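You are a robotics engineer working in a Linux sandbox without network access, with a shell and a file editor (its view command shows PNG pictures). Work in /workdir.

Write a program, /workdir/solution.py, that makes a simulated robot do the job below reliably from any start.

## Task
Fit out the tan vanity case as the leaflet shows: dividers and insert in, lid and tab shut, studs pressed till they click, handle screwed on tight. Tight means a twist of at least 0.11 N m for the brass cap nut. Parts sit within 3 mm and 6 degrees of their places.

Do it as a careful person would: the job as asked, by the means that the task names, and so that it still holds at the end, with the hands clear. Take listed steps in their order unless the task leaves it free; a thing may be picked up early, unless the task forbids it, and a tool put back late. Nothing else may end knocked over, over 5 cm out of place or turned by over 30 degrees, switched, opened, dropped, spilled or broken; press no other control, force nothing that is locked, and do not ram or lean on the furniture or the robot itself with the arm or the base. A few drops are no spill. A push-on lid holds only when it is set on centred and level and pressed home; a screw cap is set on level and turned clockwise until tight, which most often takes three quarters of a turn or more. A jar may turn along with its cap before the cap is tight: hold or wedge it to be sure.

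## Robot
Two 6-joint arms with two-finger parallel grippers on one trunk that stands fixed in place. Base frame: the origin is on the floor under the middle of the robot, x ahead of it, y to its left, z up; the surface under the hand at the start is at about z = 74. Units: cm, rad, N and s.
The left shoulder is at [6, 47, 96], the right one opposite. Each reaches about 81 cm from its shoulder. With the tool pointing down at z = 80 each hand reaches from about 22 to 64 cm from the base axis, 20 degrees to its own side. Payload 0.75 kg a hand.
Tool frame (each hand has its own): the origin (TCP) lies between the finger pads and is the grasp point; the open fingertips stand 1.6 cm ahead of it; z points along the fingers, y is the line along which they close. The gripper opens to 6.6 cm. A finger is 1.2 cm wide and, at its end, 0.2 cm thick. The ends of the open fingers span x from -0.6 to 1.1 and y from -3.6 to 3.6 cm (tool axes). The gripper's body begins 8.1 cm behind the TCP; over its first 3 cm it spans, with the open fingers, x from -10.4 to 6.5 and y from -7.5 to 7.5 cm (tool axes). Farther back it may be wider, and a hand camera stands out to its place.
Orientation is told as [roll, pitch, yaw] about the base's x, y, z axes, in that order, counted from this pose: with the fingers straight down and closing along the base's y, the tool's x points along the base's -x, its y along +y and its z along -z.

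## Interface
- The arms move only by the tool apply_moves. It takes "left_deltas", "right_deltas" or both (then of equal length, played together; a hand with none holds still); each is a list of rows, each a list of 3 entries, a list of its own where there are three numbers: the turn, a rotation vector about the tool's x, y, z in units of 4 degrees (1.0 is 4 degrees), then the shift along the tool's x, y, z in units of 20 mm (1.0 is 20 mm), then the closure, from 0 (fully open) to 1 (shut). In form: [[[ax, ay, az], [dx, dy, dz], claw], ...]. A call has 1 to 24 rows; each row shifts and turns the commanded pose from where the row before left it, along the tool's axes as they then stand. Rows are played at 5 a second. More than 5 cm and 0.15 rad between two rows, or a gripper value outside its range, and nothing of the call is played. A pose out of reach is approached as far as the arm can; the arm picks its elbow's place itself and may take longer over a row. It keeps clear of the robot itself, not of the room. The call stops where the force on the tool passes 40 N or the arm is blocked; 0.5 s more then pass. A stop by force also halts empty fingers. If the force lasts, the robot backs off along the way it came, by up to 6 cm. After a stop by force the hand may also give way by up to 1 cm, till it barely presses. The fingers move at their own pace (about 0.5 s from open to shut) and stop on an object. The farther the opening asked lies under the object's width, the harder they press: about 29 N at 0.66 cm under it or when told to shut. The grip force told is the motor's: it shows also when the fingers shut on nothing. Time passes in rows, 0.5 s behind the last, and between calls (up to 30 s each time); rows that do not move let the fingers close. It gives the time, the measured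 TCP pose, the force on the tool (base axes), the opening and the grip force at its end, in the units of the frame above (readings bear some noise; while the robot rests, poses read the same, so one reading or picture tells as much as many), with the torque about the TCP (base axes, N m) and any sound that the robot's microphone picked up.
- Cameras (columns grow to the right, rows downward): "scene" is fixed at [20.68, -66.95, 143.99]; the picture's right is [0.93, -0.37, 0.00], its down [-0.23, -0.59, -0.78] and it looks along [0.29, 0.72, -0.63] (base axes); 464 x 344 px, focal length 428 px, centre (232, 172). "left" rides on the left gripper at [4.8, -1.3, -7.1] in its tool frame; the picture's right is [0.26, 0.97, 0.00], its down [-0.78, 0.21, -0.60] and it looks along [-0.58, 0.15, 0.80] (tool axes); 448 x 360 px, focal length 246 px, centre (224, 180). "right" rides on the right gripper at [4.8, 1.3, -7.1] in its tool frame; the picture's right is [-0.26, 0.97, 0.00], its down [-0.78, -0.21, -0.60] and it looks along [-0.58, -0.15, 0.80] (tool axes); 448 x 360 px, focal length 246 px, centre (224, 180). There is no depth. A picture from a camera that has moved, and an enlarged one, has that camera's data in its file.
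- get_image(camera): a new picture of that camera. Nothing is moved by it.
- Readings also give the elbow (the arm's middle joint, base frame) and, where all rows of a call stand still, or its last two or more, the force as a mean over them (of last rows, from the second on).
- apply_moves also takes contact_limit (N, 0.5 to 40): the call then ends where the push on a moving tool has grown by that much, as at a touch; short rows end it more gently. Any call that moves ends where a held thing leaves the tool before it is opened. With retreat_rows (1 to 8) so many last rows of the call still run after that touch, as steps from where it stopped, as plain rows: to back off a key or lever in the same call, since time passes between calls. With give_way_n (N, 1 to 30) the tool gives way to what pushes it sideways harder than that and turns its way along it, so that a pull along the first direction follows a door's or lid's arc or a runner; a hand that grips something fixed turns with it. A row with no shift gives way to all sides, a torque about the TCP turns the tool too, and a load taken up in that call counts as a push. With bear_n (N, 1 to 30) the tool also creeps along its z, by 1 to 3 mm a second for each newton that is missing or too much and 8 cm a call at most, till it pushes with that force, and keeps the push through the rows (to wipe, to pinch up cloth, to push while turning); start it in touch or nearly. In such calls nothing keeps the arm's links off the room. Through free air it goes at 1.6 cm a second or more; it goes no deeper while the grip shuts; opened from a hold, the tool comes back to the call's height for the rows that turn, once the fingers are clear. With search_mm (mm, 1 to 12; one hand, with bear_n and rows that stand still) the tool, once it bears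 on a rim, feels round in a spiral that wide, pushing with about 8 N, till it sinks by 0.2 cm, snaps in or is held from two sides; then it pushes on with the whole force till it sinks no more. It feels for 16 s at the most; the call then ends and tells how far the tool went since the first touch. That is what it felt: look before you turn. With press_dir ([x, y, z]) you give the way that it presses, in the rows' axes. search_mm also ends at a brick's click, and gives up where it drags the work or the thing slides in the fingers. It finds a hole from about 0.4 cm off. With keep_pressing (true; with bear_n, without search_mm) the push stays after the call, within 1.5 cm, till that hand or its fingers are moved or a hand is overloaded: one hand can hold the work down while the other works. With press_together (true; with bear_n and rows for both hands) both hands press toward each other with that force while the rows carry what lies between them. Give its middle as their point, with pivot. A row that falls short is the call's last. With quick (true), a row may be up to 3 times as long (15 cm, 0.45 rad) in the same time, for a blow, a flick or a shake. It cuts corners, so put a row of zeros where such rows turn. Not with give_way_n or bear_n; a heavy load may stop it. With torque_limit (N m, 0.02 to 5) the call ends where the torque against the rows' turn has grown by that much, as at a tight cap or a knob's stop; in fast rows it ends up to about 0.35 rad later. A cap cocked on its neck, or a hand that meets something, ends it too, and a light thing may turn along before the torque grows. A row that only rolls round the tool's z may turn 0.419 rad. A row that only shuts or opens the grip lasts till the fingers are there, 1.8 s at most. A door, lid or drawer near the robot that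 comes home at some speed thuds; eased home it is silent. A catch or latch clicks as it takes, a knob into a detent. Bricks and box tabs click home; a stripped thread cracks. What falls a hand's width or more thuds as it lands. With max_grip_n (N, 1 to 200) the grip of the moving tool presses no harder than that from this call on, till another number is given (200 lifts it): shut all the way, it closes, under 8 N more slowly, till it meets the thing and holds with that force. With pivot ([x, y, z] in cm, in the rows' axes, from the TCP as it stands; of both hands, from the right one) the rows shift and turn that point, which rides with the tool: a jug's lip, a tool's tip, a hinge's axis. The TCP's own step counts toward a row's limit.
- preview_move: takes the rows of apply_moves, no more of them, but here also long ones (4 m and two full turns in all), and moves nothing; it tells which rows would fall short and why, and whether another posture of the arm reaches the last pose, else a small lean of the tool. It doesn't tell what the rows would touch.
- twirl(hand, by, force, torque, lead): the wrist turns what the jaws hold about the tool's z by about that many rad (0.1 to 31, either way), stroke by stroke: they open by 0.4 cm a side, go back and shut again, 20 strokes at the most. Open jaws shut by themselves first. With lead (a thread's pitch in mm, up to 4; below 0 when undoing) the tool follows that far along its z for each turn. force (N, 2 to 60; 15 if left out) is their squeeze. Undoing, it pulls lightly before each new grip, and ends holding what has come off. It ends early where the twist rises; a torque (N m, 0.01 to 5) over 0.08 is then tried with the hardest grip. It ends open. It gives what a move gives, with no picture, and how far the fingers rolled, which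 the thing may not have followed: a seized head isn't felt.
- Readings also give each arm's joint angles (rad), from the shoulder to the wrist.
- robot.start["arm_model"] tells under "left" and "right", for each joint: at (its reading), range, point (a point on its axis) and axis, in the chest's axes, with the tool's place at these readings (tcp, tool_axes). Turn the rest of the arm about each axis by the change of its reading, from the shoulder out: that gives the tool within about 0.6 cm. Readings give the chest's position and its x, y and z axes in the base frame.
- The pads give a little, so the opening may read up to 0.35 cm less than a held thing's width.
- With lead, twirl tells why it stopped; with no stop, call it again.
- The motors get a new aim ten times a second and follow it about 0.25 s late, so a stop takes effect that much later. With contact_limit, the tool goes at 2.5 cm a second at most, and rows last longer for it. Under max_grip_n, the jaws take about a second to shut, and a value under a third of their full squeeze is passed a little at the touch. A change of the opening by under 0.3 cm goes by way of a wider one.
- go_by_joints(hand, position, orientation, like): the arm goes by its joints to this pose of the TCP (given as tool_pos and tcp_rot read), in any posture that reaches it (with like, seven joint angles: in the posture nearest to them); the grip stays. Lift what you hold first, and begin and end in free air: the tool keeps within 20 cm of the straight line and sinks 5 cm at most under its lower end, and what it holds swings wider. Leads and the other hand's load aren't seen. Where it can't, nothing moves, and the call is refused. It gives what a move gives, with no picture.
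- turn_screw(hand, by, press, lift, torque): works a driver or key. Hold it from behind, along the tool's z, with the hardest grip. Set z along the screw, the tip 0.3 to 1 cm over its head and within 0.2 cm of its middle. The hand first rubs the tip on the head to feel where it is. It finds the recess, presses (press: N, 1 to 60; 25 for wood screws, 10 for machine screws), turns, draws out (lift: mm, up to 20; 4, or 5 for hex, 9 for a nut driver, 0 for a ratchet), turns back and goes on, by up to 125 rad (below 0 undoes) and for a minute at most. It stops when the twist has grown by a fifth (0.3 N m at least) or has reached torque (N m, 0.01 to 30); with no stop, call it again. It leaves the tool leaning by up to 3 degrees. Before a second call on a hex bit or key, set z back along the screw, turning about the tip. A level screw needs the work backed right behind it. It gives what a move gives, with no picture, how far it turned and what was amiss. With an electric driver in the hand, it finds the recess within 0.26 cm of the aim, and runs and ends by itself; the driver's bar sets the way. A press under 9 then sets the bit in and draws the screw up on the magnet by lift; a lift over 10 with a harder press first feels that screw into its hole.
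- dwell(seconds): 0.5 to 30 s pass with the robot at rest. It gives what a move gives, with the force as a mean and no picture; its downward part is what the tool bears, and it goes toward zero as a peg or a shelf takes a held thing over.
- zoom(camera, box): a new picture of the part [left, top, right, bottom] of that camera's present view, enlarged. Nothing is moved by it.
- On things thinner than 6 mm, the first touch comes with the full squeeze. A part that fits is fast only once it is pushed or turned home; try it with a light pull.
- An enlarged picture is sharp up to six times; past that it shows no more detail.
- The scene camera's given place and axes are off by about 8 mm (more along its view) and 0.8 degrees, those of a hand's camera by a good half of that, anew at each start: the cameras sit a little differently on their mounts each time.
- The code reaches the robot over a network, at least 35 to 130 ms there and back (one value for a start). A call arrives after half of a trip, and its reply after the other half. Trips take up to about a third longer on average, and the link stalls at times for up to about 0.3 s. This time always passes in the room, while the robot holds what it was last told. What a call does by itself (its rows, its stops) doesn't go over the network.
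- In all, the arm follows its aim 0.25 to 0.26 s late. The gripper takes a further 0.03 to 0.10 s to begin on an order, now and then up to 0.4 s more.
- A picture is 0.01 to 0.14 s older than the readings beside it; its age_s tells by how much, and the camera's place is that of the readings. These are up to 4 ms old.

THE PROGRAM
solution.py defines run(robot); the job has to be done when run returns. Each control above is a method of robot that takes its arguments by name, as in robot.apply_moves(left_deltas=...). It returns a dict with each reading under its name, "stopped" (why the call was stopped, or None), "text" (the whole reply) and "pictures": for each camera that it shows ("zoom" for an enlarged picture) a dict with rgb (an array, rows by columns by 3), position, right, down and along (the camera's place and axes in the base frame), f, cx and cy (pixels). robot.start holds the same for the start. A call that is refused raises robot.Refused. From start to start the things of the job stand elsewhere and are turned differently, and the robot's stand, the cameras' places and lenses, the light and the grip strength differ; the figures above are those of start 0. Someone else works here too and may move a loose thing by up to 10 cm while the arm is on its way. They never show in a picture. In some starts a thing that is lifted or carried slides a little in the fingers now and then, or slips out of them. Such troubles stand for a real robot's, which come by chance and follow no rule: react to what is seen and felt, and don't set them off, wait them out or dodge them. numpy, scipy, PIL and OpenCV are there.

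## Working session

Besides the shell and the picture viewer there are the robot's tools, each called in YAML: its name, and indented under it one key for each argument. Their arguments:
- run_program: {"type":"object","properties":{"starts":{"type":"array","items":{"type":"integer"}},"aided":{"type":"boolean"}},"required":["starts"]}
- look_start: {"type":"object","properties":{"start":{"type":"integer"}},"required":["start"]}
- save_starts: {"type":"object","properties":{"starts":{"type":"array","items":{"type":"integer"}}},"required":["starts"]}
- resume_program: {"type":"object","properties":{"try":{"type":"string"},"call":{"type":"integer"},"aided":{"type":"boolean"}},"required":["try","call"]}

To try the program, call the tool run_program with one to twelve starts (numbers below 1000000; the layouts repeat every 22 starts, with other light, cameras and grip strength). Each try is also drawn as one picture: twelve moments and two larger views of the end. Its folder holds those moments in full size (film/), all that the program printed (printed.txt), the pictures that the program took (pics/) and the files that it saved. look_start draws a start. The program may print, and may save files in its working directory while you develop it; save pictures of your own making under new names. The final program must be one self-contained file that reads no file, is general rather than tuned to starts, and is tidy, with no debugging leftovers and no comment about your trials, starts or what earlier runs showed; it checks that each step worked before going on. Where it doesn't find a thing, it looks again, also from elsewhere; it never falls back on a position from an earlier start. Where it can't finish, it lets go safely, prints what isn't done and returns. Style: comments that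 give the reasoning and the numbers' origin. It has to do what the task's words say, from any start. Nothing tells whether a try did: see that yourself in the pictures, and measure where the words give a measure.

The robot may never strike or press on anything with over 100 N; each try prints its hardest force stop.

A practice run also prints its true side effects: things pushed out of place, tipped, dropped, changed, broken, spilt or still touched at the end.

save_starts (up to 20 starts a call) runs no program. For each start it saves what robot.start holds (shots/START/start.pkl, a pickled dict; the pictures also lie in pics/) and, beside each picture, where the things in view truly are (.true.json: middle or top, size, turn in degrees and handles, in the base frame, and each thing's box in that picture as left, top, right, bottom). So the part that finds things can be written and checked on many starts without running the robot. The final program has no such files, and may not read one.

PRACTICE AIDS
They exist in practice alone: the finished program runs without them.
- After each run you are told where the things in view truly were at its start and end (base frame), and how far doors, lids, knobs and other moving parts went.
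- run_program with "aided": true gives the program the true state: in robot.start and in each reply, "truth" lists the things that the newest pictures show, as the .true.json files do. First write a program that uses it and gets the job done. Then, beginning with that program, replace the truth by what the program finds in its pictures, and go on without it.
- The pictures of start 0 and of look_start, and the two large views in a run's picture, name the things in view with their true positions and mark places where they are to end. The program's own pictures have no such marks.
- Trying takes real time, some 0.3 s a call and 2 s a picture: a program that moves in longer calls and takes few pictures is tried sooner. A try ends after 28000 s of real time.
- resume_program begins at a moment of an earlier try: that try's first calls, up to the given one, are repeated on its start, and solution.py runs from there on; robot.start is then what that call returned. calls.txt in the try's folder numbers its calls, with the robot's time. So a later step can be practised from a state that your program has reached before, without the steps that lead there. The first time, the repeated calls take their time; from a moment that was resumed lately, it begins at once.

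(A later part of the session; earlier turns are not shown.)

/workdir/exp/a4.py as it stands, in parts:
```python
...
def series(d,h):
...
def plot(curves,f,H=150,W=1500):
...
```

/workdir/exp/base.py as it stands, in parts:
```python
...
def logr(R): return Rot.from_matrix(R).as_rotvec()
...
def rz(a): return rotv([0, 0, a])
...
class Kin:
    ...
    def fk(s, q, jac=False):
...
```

run_program:
  starts: [5]

```text
start 5: the program ran to its end; ended at 180 s after 127 calls; force stops 0; side effects: none; picture: runs/010_start5/film.png
truly, at the start (base frame, cm): tan vanity case middle [44.9, 18.1, 77.9], turned 84.0 degrees; long divider middle [47.1, 39.4, 76.8], turned 2.0 degrees; short divider middle [47.3, 35.0, 76.8], turned 2.0 degrees; cream jewellery insert middle [30.6, 9.2, 75.3], turned -100.0 degrees; leather handle middle [30.7, 29.3, 75.5], turned -60.0 degrees; brass handle collar middle [58.9, 6.9, 74.3], turned -120.0 degrees; brass handle collar middle [36.9, -14.5, 75.3], turned -136.0 degrees; brass cap nut middle [45.6, -12.4, 76.0], turned -23.0 degrees; brass cap nut middle [59.3, -21.5, 75.0], turned -102.0 degrees; brass corner stud middle [63.3, -13.0, 74.8], turned 66.0 degrees; brass corner stud middle [39.9, -0.3, 74.8], turned 6.0 degrees; brass corner stud middle [26.4, -3.8, 74.8], turned -98.0 degrees; brass corner stud middle [42.5, 5.5, 74.8], turned 170.0 degrees; closing tab middle [35.7, 19.1, 94.7], turned to 85.0 degrees (shut 0.0, open 100.0); vanity case lid middle [37.4, 19.0, 87.1], turned to 102.0 degrees (shut 0.0, open 102.0); divider stand middle [47.2, 37.2, 75.0], turned -88.0 degrees
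truly, at the end (base frame, cm): tan vanity case middle [44.9, 18.1, 77.9], turned 84.0 degrees; long divider middle [47.1, 39.4, 76.8], turned 2.0 degrees; short divider middle [47.3, 35.0, 76.8], turned 2.0 degrees; cream jewellery insert middle [30.6, 9.2, 75.3], turned -100.0 degrees; leather handle middle [30.7, 29.3, 75.5], turned -60.0 degrees; brass handle collar middle [58.9, 6.9, 74.3], turned -120.0 degrees; brass handle collar middle [36.9, -14.5, 75.3], turned -136.0 degrees; brass cap nut middle [45.6, -12.4, 76.0], turned -23.0 degrees; brass cap nut middle [59.3, -21.5, 75.0], turned -102.0 degrees; brass corner stud middle [63.3, -13.0, 74.8], turned 66.0 degrees; brass corner stud middle [39.9, -0.3, 74.8], turned 6.0 degrees; brass corner stud middle [26.4, -3.8, 74.8], turned -98.0 degrees; brass corner stud middle [42.5, 5.5, 74.8], turned 170.0 degrees; closing tab middle [35.7, 19.1, 94.7], turned to 85.0 degrees (shut 0.0, open 100.0); fittings board middle [46.0, -10.2, 74.5], turned -84.0 degrees; vanity case lid middle [37.4, 19.0, 87.1], turned to 102.0 degrees (shut 0.0, open 102.0)
truly, parts that move: closing tab turns from 0 (shut) to 100 (open) degrees: 85 at the start, 85 to 85 on the way, 85 at the end; vanity case lid turns from 0 (shut) to 102 (open) degrees: 102 at the start, 102 to 102 on the way, 102 at the end
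```

```bash
cd /workdir; d=$(ls -d runs/* | tail -1); python3 exp/a4.py $d right
```

```text
apply 3.6 [  0.1  -3.6 -20.7   3.8  14.9  -5.1]
zoom None [ -0.5  -5.6 -16.1   4.3  12.   -6.1]
dwell 4.8 [ -1.   -2.2 -19.9   5.8  13.8  -6.8]
zoom None [ -0.4  -4.6 -15.9   4.2  12.1  -6. ]
dwell 6.1 [ -1.   -2.3 -18.7   5.8  12.7  -6.8]
zoom None [ -0.5  -4.  -15.6   4.4  12.   -6.2]
dwell 7.3 [ -1.1  -2.5 -16.9   5.8  11.1  -6.9]
zoom None [ -0.4  -3.4 -14.8   4.3  11.1  -5.9]
dwell 8.6 [ -1.3  -1.5 -17.6   5.7  12.8  -7. ]
apply 9.5 [ -1.1  -1.5 -16.9   5.7  12.1  -6.9]
zoom None [ -0.5  -2.9 -14.1   4.4  10.9  -5.8]
apply 10.4 [ -1.3  -1.5 -16.2   5.7  11.4  -7. ]
zoom None [ -0.9  -2.9 -13.    4.5  10.3  -6.3]
apply 11.4 [ -1.3  -1.7 -15.1   5.7  10.5  -6.9]
zoom None [ -1.   -2.9 -12.1   4.5   9.9  -6.3]
dwell 17.2 [ -0.6  -0.5 -14.    4.4  11.1  -5.8]
```

View /workdir/tmp/m.png

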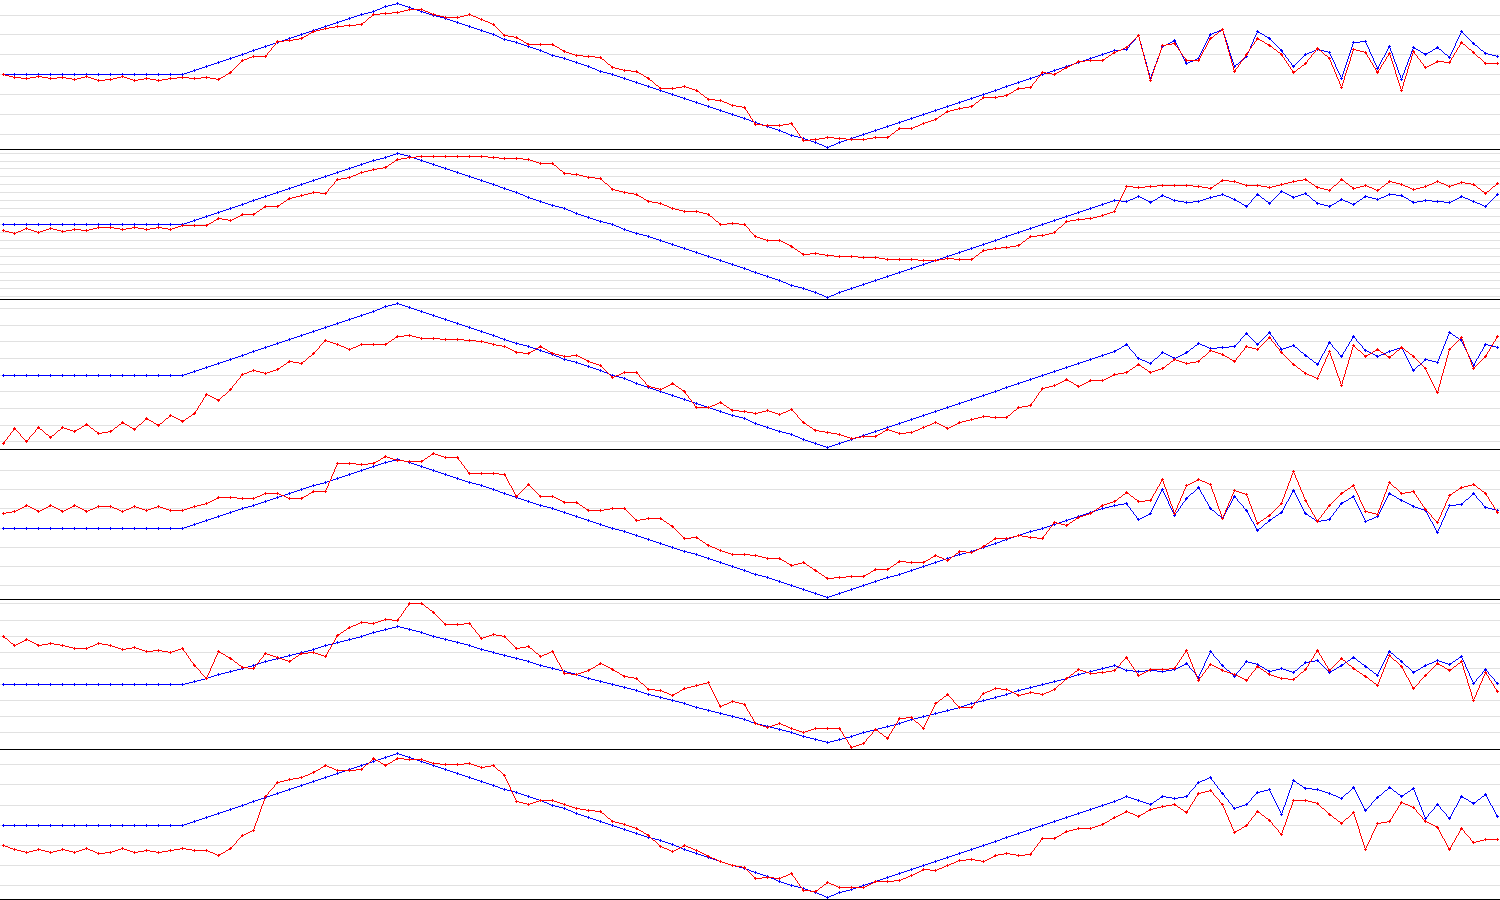

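```bash
cd /workdir; cat > exp/a5.py <<'E'
exec(open('exp/a4.py').read().split("if __name__")[0])
def fuse(K,qT,qr):
    T=K.fk(qT); F,J=K.fk(qr,True)
    e=np.r_[T[:3,3]-F[:3,3],logr(T[:3,:3]@F[:3,:3].T)]; w=1/np.array([.012]*3+[.0012]*3)
    A=np.vstack([J*w[:,None],np.eye(6)/.0006]); return qr+np.linalg.lstsq(A,np.r_[e*w,np.zeros(6)],rcond=None)[0],e
if __name__=='__main__':
    K,o=series(sys.argv[1],sys.argv[2]); o=[x for x in o[2:] if x[1]]; q0=o[0][2]
    C=np.array([x[2] for x in o]); Q=np.array([fuse(K,x[3],x[4])[0] for x in o]); print('sd',np.std([fuse(K,x[3],x[4])[1] for x in o],0)*[10,10,10,1e3,1e3,1e3])
    p0=K.fk(q0)[:3,3]; u=p0-K.pt[1]; B=rz(np.arctan2(u[1],u[0]))
    PC=np.array([(K.fk(q)[:3,3]-p0)@B for q in C])*50; PQ=np.array([(K.fk(q)[:3,3]-p0)@B for q in Q])*50
    plot([[(Q-C)[:,j]*1e3] for j in range(6)]+[[(PQ-PC)[:,j]] for j in range(3)],'tmp/m.png',H=100)
    for a,b in((-30,-16),(-14,None)): print((Q-C)[a:b].mean(0)*1e3,(Q-C)[a:b].std(0)*1e3,(PQ-PC)[a:b].std(0)/5)
E
python3 exp/a5.py runs/010_start5 right
```

```text
sd [0.3 0.3 0.4 1.  1.1 1.1]
[-0.7  8.7 -3.1  2.5 -0.9 -3.9] [0.7 2.3 1.7 1.5 1.7 1.6] [0.7 0.5 1. ]
[-2.1  8.8 -1.8  1.9 -2.2 -6.7] [0.8 1.8 3.6 1.3 1.8 2.5] [0.9 0.4 0.7]
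```

View /workdir/tmp/m.png

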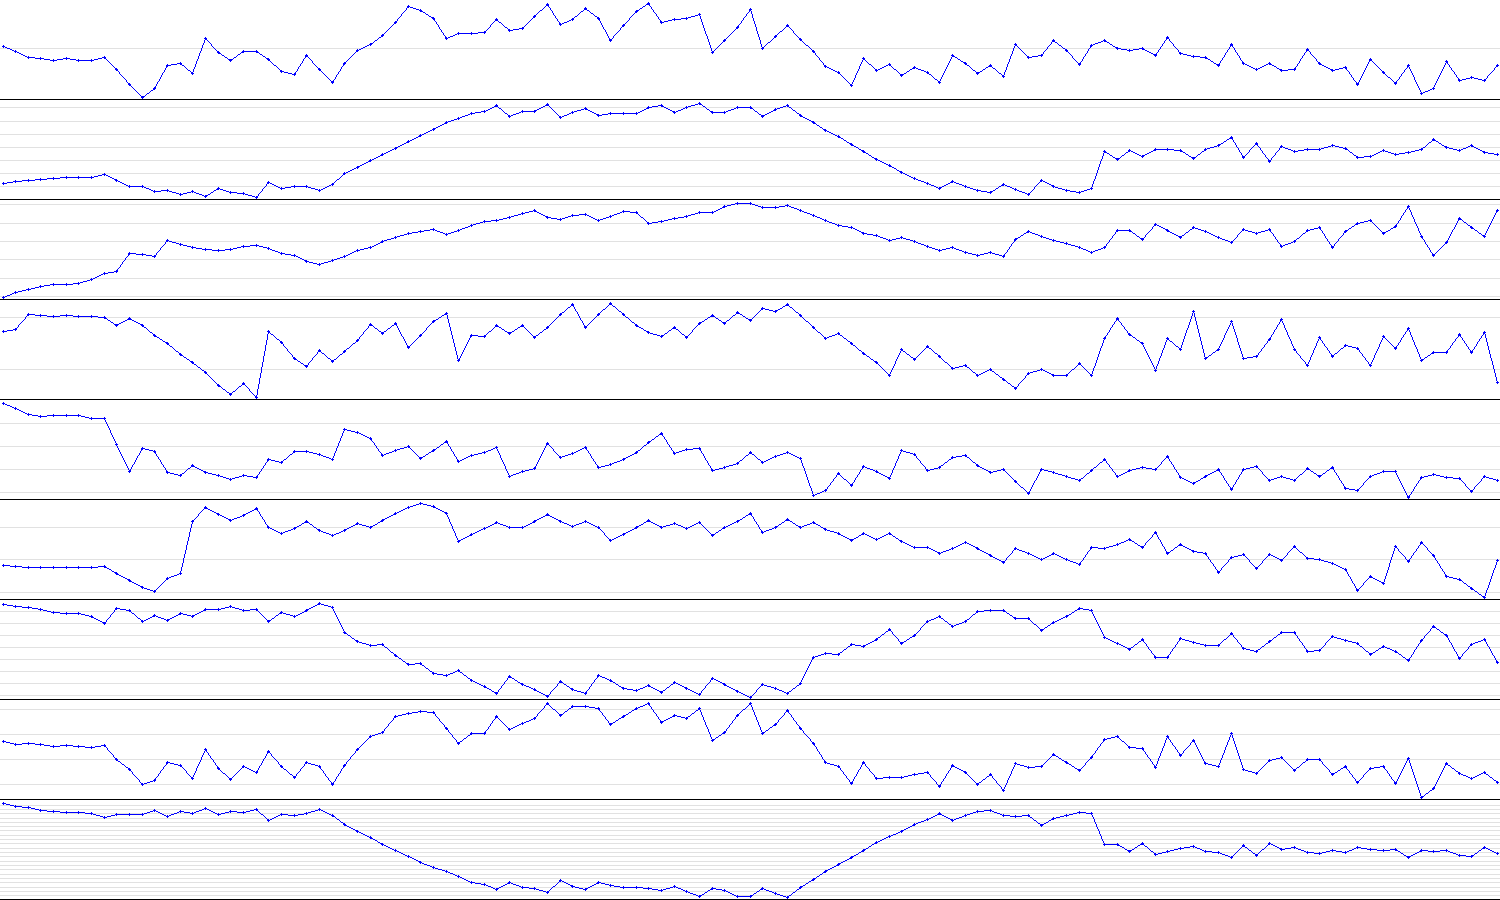

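```bash
cd /workdir && ls -la . exp tools src tmp | head -120 && cat exp/base.py && cat exp/cal.py
```

```text
.:
total 52
drwxr-xr-x 10 agent agent  4096 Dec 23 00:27 .
drwxr-xr-x 22 root  root   4096 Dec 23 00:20 ..
drwxr-xr-x  2 agent agent  4096 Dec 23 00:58 exp
drwxr-xr-x  2 agent agent  4096 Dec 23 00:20 pics
drwxr-xr-x 12 agent agent  4096 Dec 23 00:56 runs
drwxr-xr-x 14 agent agent  4096 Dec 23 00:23 shots
-rw-r--r--  1 agent agent 10765 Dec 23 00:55 solution.py
drwxr-xr-x  2 agent agent  4096 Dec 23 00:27 src
drwxr-xr-x  3 agent agent  4096 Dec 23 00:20 start0
drwxr-xr-x  2 agent agent  4096 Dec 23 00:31 tmp
drwxr-xr-x  2 agent agent  4096 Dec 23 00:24 tools

exp:
total 92
drwxr-xr-x  2 agent agent 4096 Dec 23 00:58 .
drwxr-xr-x 10 agent agent 4096 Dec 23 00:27 ..
-rw-r--r--  1 agent agent 1037 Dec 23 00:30 a1.py
-rw-r--r--  1 agent agent  875 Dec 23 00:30 a2.py
-rw-r--r--  1 agent agent  584 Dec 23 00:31 a3.py
-rw-r--r--  1 agent agent 1828 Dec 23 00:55 a4.py
-rw-r--r--  1 agent agent  963 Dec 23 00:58 a5.py
-rw-r--r--  1 agent agent 4360 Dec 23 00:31 ba.py
-rw-r--r--  1 agent agent 3887 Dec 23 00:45 base.py
-rw-r--r--  1 agent agent 6093 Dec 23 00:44 cal.py
-rw-r--r--  1 agent agent 1467 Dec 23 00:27 e1.py
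-rw-r--r--  1 agent agent 1446 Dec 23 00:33 e2.py
-rw-r--r--  1 agent agent 2743 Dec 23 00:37 e3.py
-rw-r--r--  1 agent agent  551 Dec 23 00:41 e4.py
-rw-r--r--  1 agent agent 2377 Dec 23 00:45 e5.py
-rw-r--r--  1 agent agent  785 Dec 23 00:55 e6.py
-rw-r--r--  1 agent agent 1653 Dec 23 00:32 fitk.py
-rw-r--r--  1 agent agent  797 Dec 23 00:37 m2.py
-rw-r--r--  1 agent agent  684 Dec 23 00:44 m3.py
-rw-r--r--  1 agent agent 2596 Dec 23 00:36 meas.py
-rw-r--r--  1 agent agent 3387 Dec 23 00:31 sfm.py

src:
total 8
drwxr-xr-x  2 agent agent 4096 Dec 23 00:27 .
drwxr-xr-x 10 agent agent 4096 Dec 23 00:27 ..

tmp:
total 4064
drwxr-xr-x  2 agent agent   4096 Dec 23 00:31 .
drwxr-xr-x 10 agent agent   4096 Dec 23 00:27 ..
-rw-r--r--  1 agent agent 137479 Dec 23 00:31 ba_004_start3.pkl
-rw-r--r--  1 agent agent 144464 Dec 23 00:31 ba_004_start5.pkl
-rw-r--r--  1 agent agent  45037 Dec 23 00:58 m.png
-rw-r--r--  1 agent agent 901352 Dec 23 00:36 m2.png
-rw-r--r--  1 agent agent 236821 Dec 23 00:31 o00.png
-rw-r--r--  1 agent agent 236211 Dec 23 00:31 o01.png
-rw-r--r--  1 agent agent 224889 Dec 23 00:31 o02.png
-rw-r--r--  1 agent agent 231800 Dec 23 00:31 o03.png
-rw-r--r--  1 agent agent 215598 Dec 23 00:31 o04.png
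-rw-r--r--  1 agent agent 228583 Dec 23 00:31 o05.png
-rw-r--r--  1 agent agent 223660 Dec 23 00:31 o06.png
-rw-r--r--  1 agent agent 223402 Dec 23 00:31 o07.png
-rw-r--r--  1 agent agent 216824 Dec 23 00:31 o08.png
-rw-r--r--  1 agent agent 208183 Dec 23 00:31 o09.png
-rw-r--r--  1 agent agent 209267 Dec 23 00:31 o10.png
-rw-r--r--  1 agent agent 200971 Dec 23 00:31 o11.png
-rw-r--r--  1 agent agent 115107 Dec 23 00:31 sfm_004_start3.pkl
-rw-r--r--  1 agent agent 120707 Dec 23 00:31 sfm_004_start5.pkl

tools:
total 16
drwxr-xr-x  2 agent agent 4096 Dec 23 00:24 .
drwxr-xr-x 10 agent agent 4096 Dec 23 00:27 ..
-rw-r--r--  1 agent agent  893 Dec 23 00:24 lay.py
-rw-r--r--  1 agent agent  674 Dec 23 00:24 mont.py
import time, pickle
import numpy as np, cv2
from scipy.spatial.transform import Rotation as Rot
DOWN = np.diag([-1.0, 1.0, -1.0])
def rotv(v): return cv2.Rodrigues(np.asarray(v, float))[0]
def logr(R): return Rot.from_matrix(R).as_rotvec()
def pose(R, p):
    T = np.eye(4); T[:3, :3] = R; T[:3, 3] = p; return T
def inv(T): return pose(T[:3, :3].T, -T[:3, :3].T @ T[:3, 3])
def rz(a): return rotv([0, 0, a])
def ry(a): return rotv([0, a, 0])
def rx(a): return rotv([a, 0, 0])
JI = [0, 1, 3, 4, 5, 6]
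class Kin:
    def __init__(s, m, chest=(0, 0, 96.0)):
        s.at = np.array(m['at'])[JI]; s.range = np.array(m['range'])[JI]
        s.pt = np.array(m['point'])[JI] + chest
        s.ax = np.array(m['axis'])[JI]; s.ax /= np.linalg.norm(s.ax, axis=1)[:, None]
        u, _, v = np.linalg.svd(np.array(m['tool_axes']).T)
        s.T0 = pose(u @ v, np.array(m['tcp']) + chest)
    def fk(s, q, jac=False):
        T = np.eye(4); A = []; P = []
        for a, p, d in zip(s.ax, s.pt, q - s.at):
            A.append(T[:3, :3] @ a); P.append(T[:3, :3] @ p + T[:3, 3])
            R = rotv(a * d); T = T @ pose(R, p - R @ p)
        T = T @ s.T0
        if not jac: return T
        A = np.array(A); P = np.array(P)
        s.A, s.P = A, P
        return T, np.vstack([np.cross(A, T[:3, 3] - P).T, A.T])
    def ik(s, T, q):
        q = np.array(q, float)
        for _ in range(60):
            F, J = s.fk(q, True)
            e = np.r_[T[:3, 3] - F[:3, 3], logr(T[:3, :3] @ F[:3, :3].T)]
            w = np.array([1, 1, 1, 20, 20, 20.])
            if np.linalg.norm(e * w) < 1e-4: return q
            Jw = J * w[:, None]
            d = np.linalg.solve(Jw.T @ Jw + 1e-2 * np.eye(6), Jw.T @ (e * w))
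            q += d * min(1, 0.4 / np.abs(d).max())
            q = np.clip(q, s.range[:, 0], s.range[:, 1])
        return None
def read_pose(r, h):
    return pose(Rot.from_euler('xyz', r[h + '_tcp_rot']).as_matrix() @ DOWN, r[h + '_tool_pos'])
class Log:
    def __init__(s, robot):
        s.robot = robot; s.start = robot.start; s.Refused = robot.Refused
        s.log = [('start', {}, s.strip(robot.start))]
    def strip(s, r):
        r = dict(r); r['pictures'] = {k: {a: b for a, b in v.items() if a != 'rgb'} for k, v in r.get('pictures', {}).items()}
        return r
    def __getattr__(s, n):
        def f(**k):
            r = getattr(s.robot, n)(**k); s.log.append((n, k, s.strip(r))); return r
        return f
    def save(s): pickle.dump(s.log, open('log.pkl', 'wb'))
class Arm:
    def __init__(s, robot, h):
        s.r = robot; s.h = h; s.k = Kin(robot.start['arm_model'][h]); s.take(robot.start); s.cmd = s.T.copy(); s.claw = 0
    def take(s, r):
        s.last = r; s.T = read_pose(r, s.h); s.q = np.array(r[s.h + '_joint angles'])[JI]
    def rows(s, poses, claw=None):
        out = []
        if claw is not None: s.claw = claw
        for T in poses:
            D = inv(s.cmd) @ T
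            out.append([(logr(D[:3, :3]) / np.radians(4)).tolist(), (D[:3, 3] / 2).tolist(), s.claw]); s.cmd = T.copy()
        return out
    def play(s, poses, claw=None, **k):
        rows = s.rows(poses, claw)
        for i in range(0, len(rows), 24):
            r = s.r.apply_moves(**{s.h + '_deltas': rows[i:i + 24]}, **k); s.take(r)
            if r['stopped']: print('STOP', r['stopped'][:150]); s.cmd = s.T.copy(); break
        return r
    def line(s, T, step=3.0, turn=0.12, claw=None, **k):
        d = T[:3, 3] - s.cmd[:3, 3]; w = logr(T[:3, :3] @ s.cmd[:3, :3].T)
        n = int(max(1, np.ceil(np.linalg.norm(d) / step), np.ceil(np.linalg.norm(w) / turn)))
        return s.play([pose(rotv(w * i / n) @ s.cmd[:3, :3], s.cmd[:3, 3] + d * i / n) for i in range(1, n + 1)], claw, **k)
def run(robot):
    L = Log(robot)
    try: main(L)
    except Exception:
        import traceback; print(traceback.format_exc()[-600:])
    finally: L.save(); print(' '*1500)
def se3(x): return pose(rotv(x[3:]),x[:3])
CAL={5:{'left':([20.9,1.7,0.2,-66.3,-25.9,18.2],[0.04,-.17,-.26,-2.9e-3,2.1e-3,.4e-3],[-.27,-.16,.19,4.8e-3,-.4e-3,-.8e-3],[0,-.2*5,.8*3.2,0,0,0]),
 'right':([-18.9,5.7,-8,55.5,-19.4,55.3],[.25,.08,-.59,-1.2e-3,-1.6e-3,-.2e-3],[-.33,.06,.51,1e-3,-2.8e-3,-.8e-3],[0,0,2.6*3.2,0,0,0])}}
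class CArm(Arm):
    def __init__(s,robot,h,st):
        super().__init__(robot,h); c=CAL[st][h]
        s.off=(np.array(c[0])+c[3])/1e3
        g=1 if h=='left' else -1
        M=np.array([[.2561*g,-.7756,-.577,4.8],[.9666,.2055*g,.1529*g,-1.272*g],[0,-.5968,.8024,-7.036],[0,0,0,1]])
        s.M=M@se3(c[1]); s.B=pose(np.eye(3),s.k.pt[0])@se3(c[2])@pose(np.eye(3),-s.k.pt[0])
    def true(s,q=None):
        if q is None: q=s.k.ik(s.T,s.q)
        return s.B@s.k.fk(q+s.off)
    def rd(s,T):
        q=s.k.ik(inv(s.B)@T,s.q)
        if q is None: raise Exception('no ik %s'%T[:3,3])
        return s.k.fk(q-s.off)
    def go(s,T,**k): return s.line(s.rd(T),**k)
    def shot(s,P,size):
        C=s.true()@s.M; y=(np.array(P)-C[:3,3])@C[:3,:3]; u=y[:2]/y[2]*246.3+[224,180]; w=max(size/y[2]*246.3/2,38)
        u=np.clip(u,[w,w*.8],[448-w,360-w*.8])
        return s.r.zoom(camera=s.h,box=[int(u[0]-w),int(u[1]-w*.8),int(u[0]+w),int(u[1]+w*.8)])
def TP(x,y,z,yaw=0,pit=0,rol=0): return pose(rz(np.radians(yaw))@ry(np.radians(pit))@rx(np.radians(rol))@DOWN,[x,y,z])
np.set_printoptions(precision=2,suppress=True,linewidth=200)
TIP=pose(np.eye(3),[0.4,0,1.6])
KNOWN=('stops so far','time','stopped','text','pictures','truth','chest position','chest axes')
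def show(A,tag,r=None):
    r=r or A.last; T=A.true()@TIP
    ex={k:v for k,v in r.items() if k not in KNOWN and not k.startswith(('left_','right_','left joints','right joints','stopped in'))}
    print(tag,'t',r['time'],'tip',T[:3,3],'e',(A.T-A.cmd)[:3,3],'F',r[A.h+'_force'],'op',r[A.h+'_opening'],r[A.h+'_finger_force'],r['stopped'] or '',ex or '')
def tip(A,T,**k): return A.go(T@inv(TIP),**k)
def settle(A,T,n=5,tol=0.07):
    T=T@inv(TIP); qs=A.k.ik(A.rd(T),A.q)
    lo=np.array([-4,-10,-3,2,-3,-6])*1e-3; hi=np.array([2,20,8,7,4,4])*1e-3
    for i in range(n):
        q=A.k.ik(A.T,A.q); e=(T-A.true())[:3,3]
        if np.linalg.norm(e*[1,1,.5])<tol: break
        qc=A.k.ik(A.cmd,A.q); d=qs-q
        base=np.where(d>0,np.maximum(qc,q-lo*.8),np.minimum(qc,q-hi*.8))
        qc=np.where(np.abs(d)>1.2e-3,base+0.8*d,qc)
        A.play([A.k.fk(qc)]*2)
    print('  settle',i,(T-A.true())[:3,3])
def rel(A,d,step=1.0,**k): return A.line(pose(A.cmd[:3,:3],A.cmd[:3,3]+d),step=step,**k)
def claw(A,w,**k): return A.play([A.cmd],1-w/6.6,**k)
def tr(r,n,i=0):
    l=[t for t in r['truth'] if n in t['name']]
    return l[i] if l else None
def ptr(r,*ns):
    for n in ns:
        for t in r['truth']:
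            if t['name'].endswith(n): print('   TRUE',n,t['centre'],t.get('yaw'),t.get('tilt'),t.get('now',''))
def up(T,h): return pose(T[:3,:3],T[:3,3]+[0,0,h])
def at(T,z): return pose(T[:3,:3],np.r_[T[:2,3],z])
def pick(A,T,w,z=100,**k):
    tip(A,at(A.true()@TIP,z)); tip(A,at(T,z),claw=1-w/6.6); tip(A,up(T,3)); tip(A,up(T,0.2),step=0.7); settle(A,T); claw(A,0,**k); show(A,'grip'); A.r.get_image(camera=A.h)
    rel(A,[0,0,4]); A.shot((A.true()@TIP)[:3,3],5); tip(A,at(T,z)); show(A,'lifted')
def scene(robot,P,size):
    p=SC; R=np.c_[p['right'],p['down'],p['along']]; y=(np.array(P)-p['position'])@R; u=y[:2]/y[2]*p['f']+[232,172]; w=size/y[2]*p['f']/2
    return robot.zoom(camera='scene',box=[int(max(u[0]-w,0)),int(max(u[1]-w*.74,0)),int(min(u[0]+w,464)),int(min(u[1]+w*.74,344))])
MODEL={'left': {'at': [0.72937, 0.21084, 0.0, 1.45979, 0.00087, 1.48772, 0.72658], 'range': [[-3.05433, 3.05433], [-1.81514, 1.22173], [0.0, 0.0], [0.03491, 3.10669], [-3.05433, 3.05433], [-1.8326, 2.19911], [-3.05433, 3.05433]], 'point': [[6.0, 47.0, -4.8], [6.0, 47.0, 0.0], [6.0, 47.0, 0.0], [15.02, 38.94, 28.09], [29.86, 25.67, 26.1], [37.28, 19.04, 25.1], [37.14, 19.15, 14.63]], 'axis': [[0.0, 0.0, -1.0], [0.6664, 0.7456, 0.0], [0.0, 0.0, 0.0], [0.6664, 0.7456, 0.0], [-0.7418, 0.6631, 0.0996], [0.6664, 0.7456, -0.0008], [0.013, -0.0105, 0.9999]], 'slides': [False, False, False, False, False, False, False], 'tcp': [37.03, 19.25, 5.13], 'tool_axes': [[-0.9999, 0.0019, 0.0122], [0.002, 0.9999, 0.0104], [-0.0122, 0.0105, -0.9999]]}, 'right': {'at': [0.8985, 0.24208, 0.0, 1.26117, 0.0007, 1.65475, 0.89396], 'range': [[-3.05433, 3.05433], [-1.81514, 1.22173], [0.0, 0.0], [0.03491, 3.10669], [-3.05433, 3.05433], [-1.8326, 2.19911], [-3.05433, 3.05433]], 'point': [[6.0, -47.0, -4.81], [6.0, -47.0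, 0.0], [6.0, -47.0, 0.0], [14.08, -36.85, 27.7], [26.51, -21.24, 29.05], [32.72, -13.43, 29.72], [32.61, -13.56, 19.25]], 'axis': [[0.0, 0.0, 1.0], [-0.7824, 0.6228, 0.0], [0.0, 0.0, 0.0], [-0.7824, 0.6228, 0.0], [0.6213, 0.7806, 0.0675], [-0.7824, 0.6227, 0.0007], [-0.0107, -0.0124, -0.9999]], 'slides': [False, False, False, False, False, False, False], 'tcp': [32.51, -13.68, 9.75], 'tool_axes': [[-0.9999, -0.0038, 0.01], [-0.004, 0.9999, -0.0124], [-0.0099, -0.0124, -0.9999]]}}
SC={'position': [13.49, -70.23, 122.71], 'right': [0.9361, -0.3516, 0.0], 'down': [-0.1463, -0.3895, -0.9094], 'along': [0.3198, 0.8513, -0.416], 'f': 472.6, 'cx': 232.0, 'cy': 172.0, 'age_s': 0.087}

def begin(robot):
    robot.start.setdefault('arm_model',MODEL)
    L=CArm(robot,'left',5); R=CArm(robot,'right',5)
    for A in(L,R): A.claw=min(1,max(0,1-robot.start[A.h+'_opening']/6.6)) if robot.start[A.h+'_finger_force']<3 else 1
    return L,R
def sync(A):
    r=A.r.go_by_joints(hand=A.h,position=A.last[A.h+'_tool_pos'],orientation=A.last[A.h+'_tcp_rot'],like=A.last[A.h+'_joint angles']); A.cmd=A.T.copy(); A.take(r); show(A,'sync')
def near(r,n,P):
    l=[t for t in r['truth'] if n in t['name']]
    t=min(l,key=lambda t:np.linalg.norm(np.array(t['centre'])[:2]-P[:2])); print('   TRUE',n,t['centre'],t.get('yaw'),t.get('tilt'),'case',(tr(r,'tan vanity') or {}).get('centre'),(tr(r,'tan vanity') or {}).get('yaw')); return t
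def special(A,n=3,**k):
    A.play([A.cmd]*n,**k); show(A,str(k)); A.cmd=A.T.copy()
```

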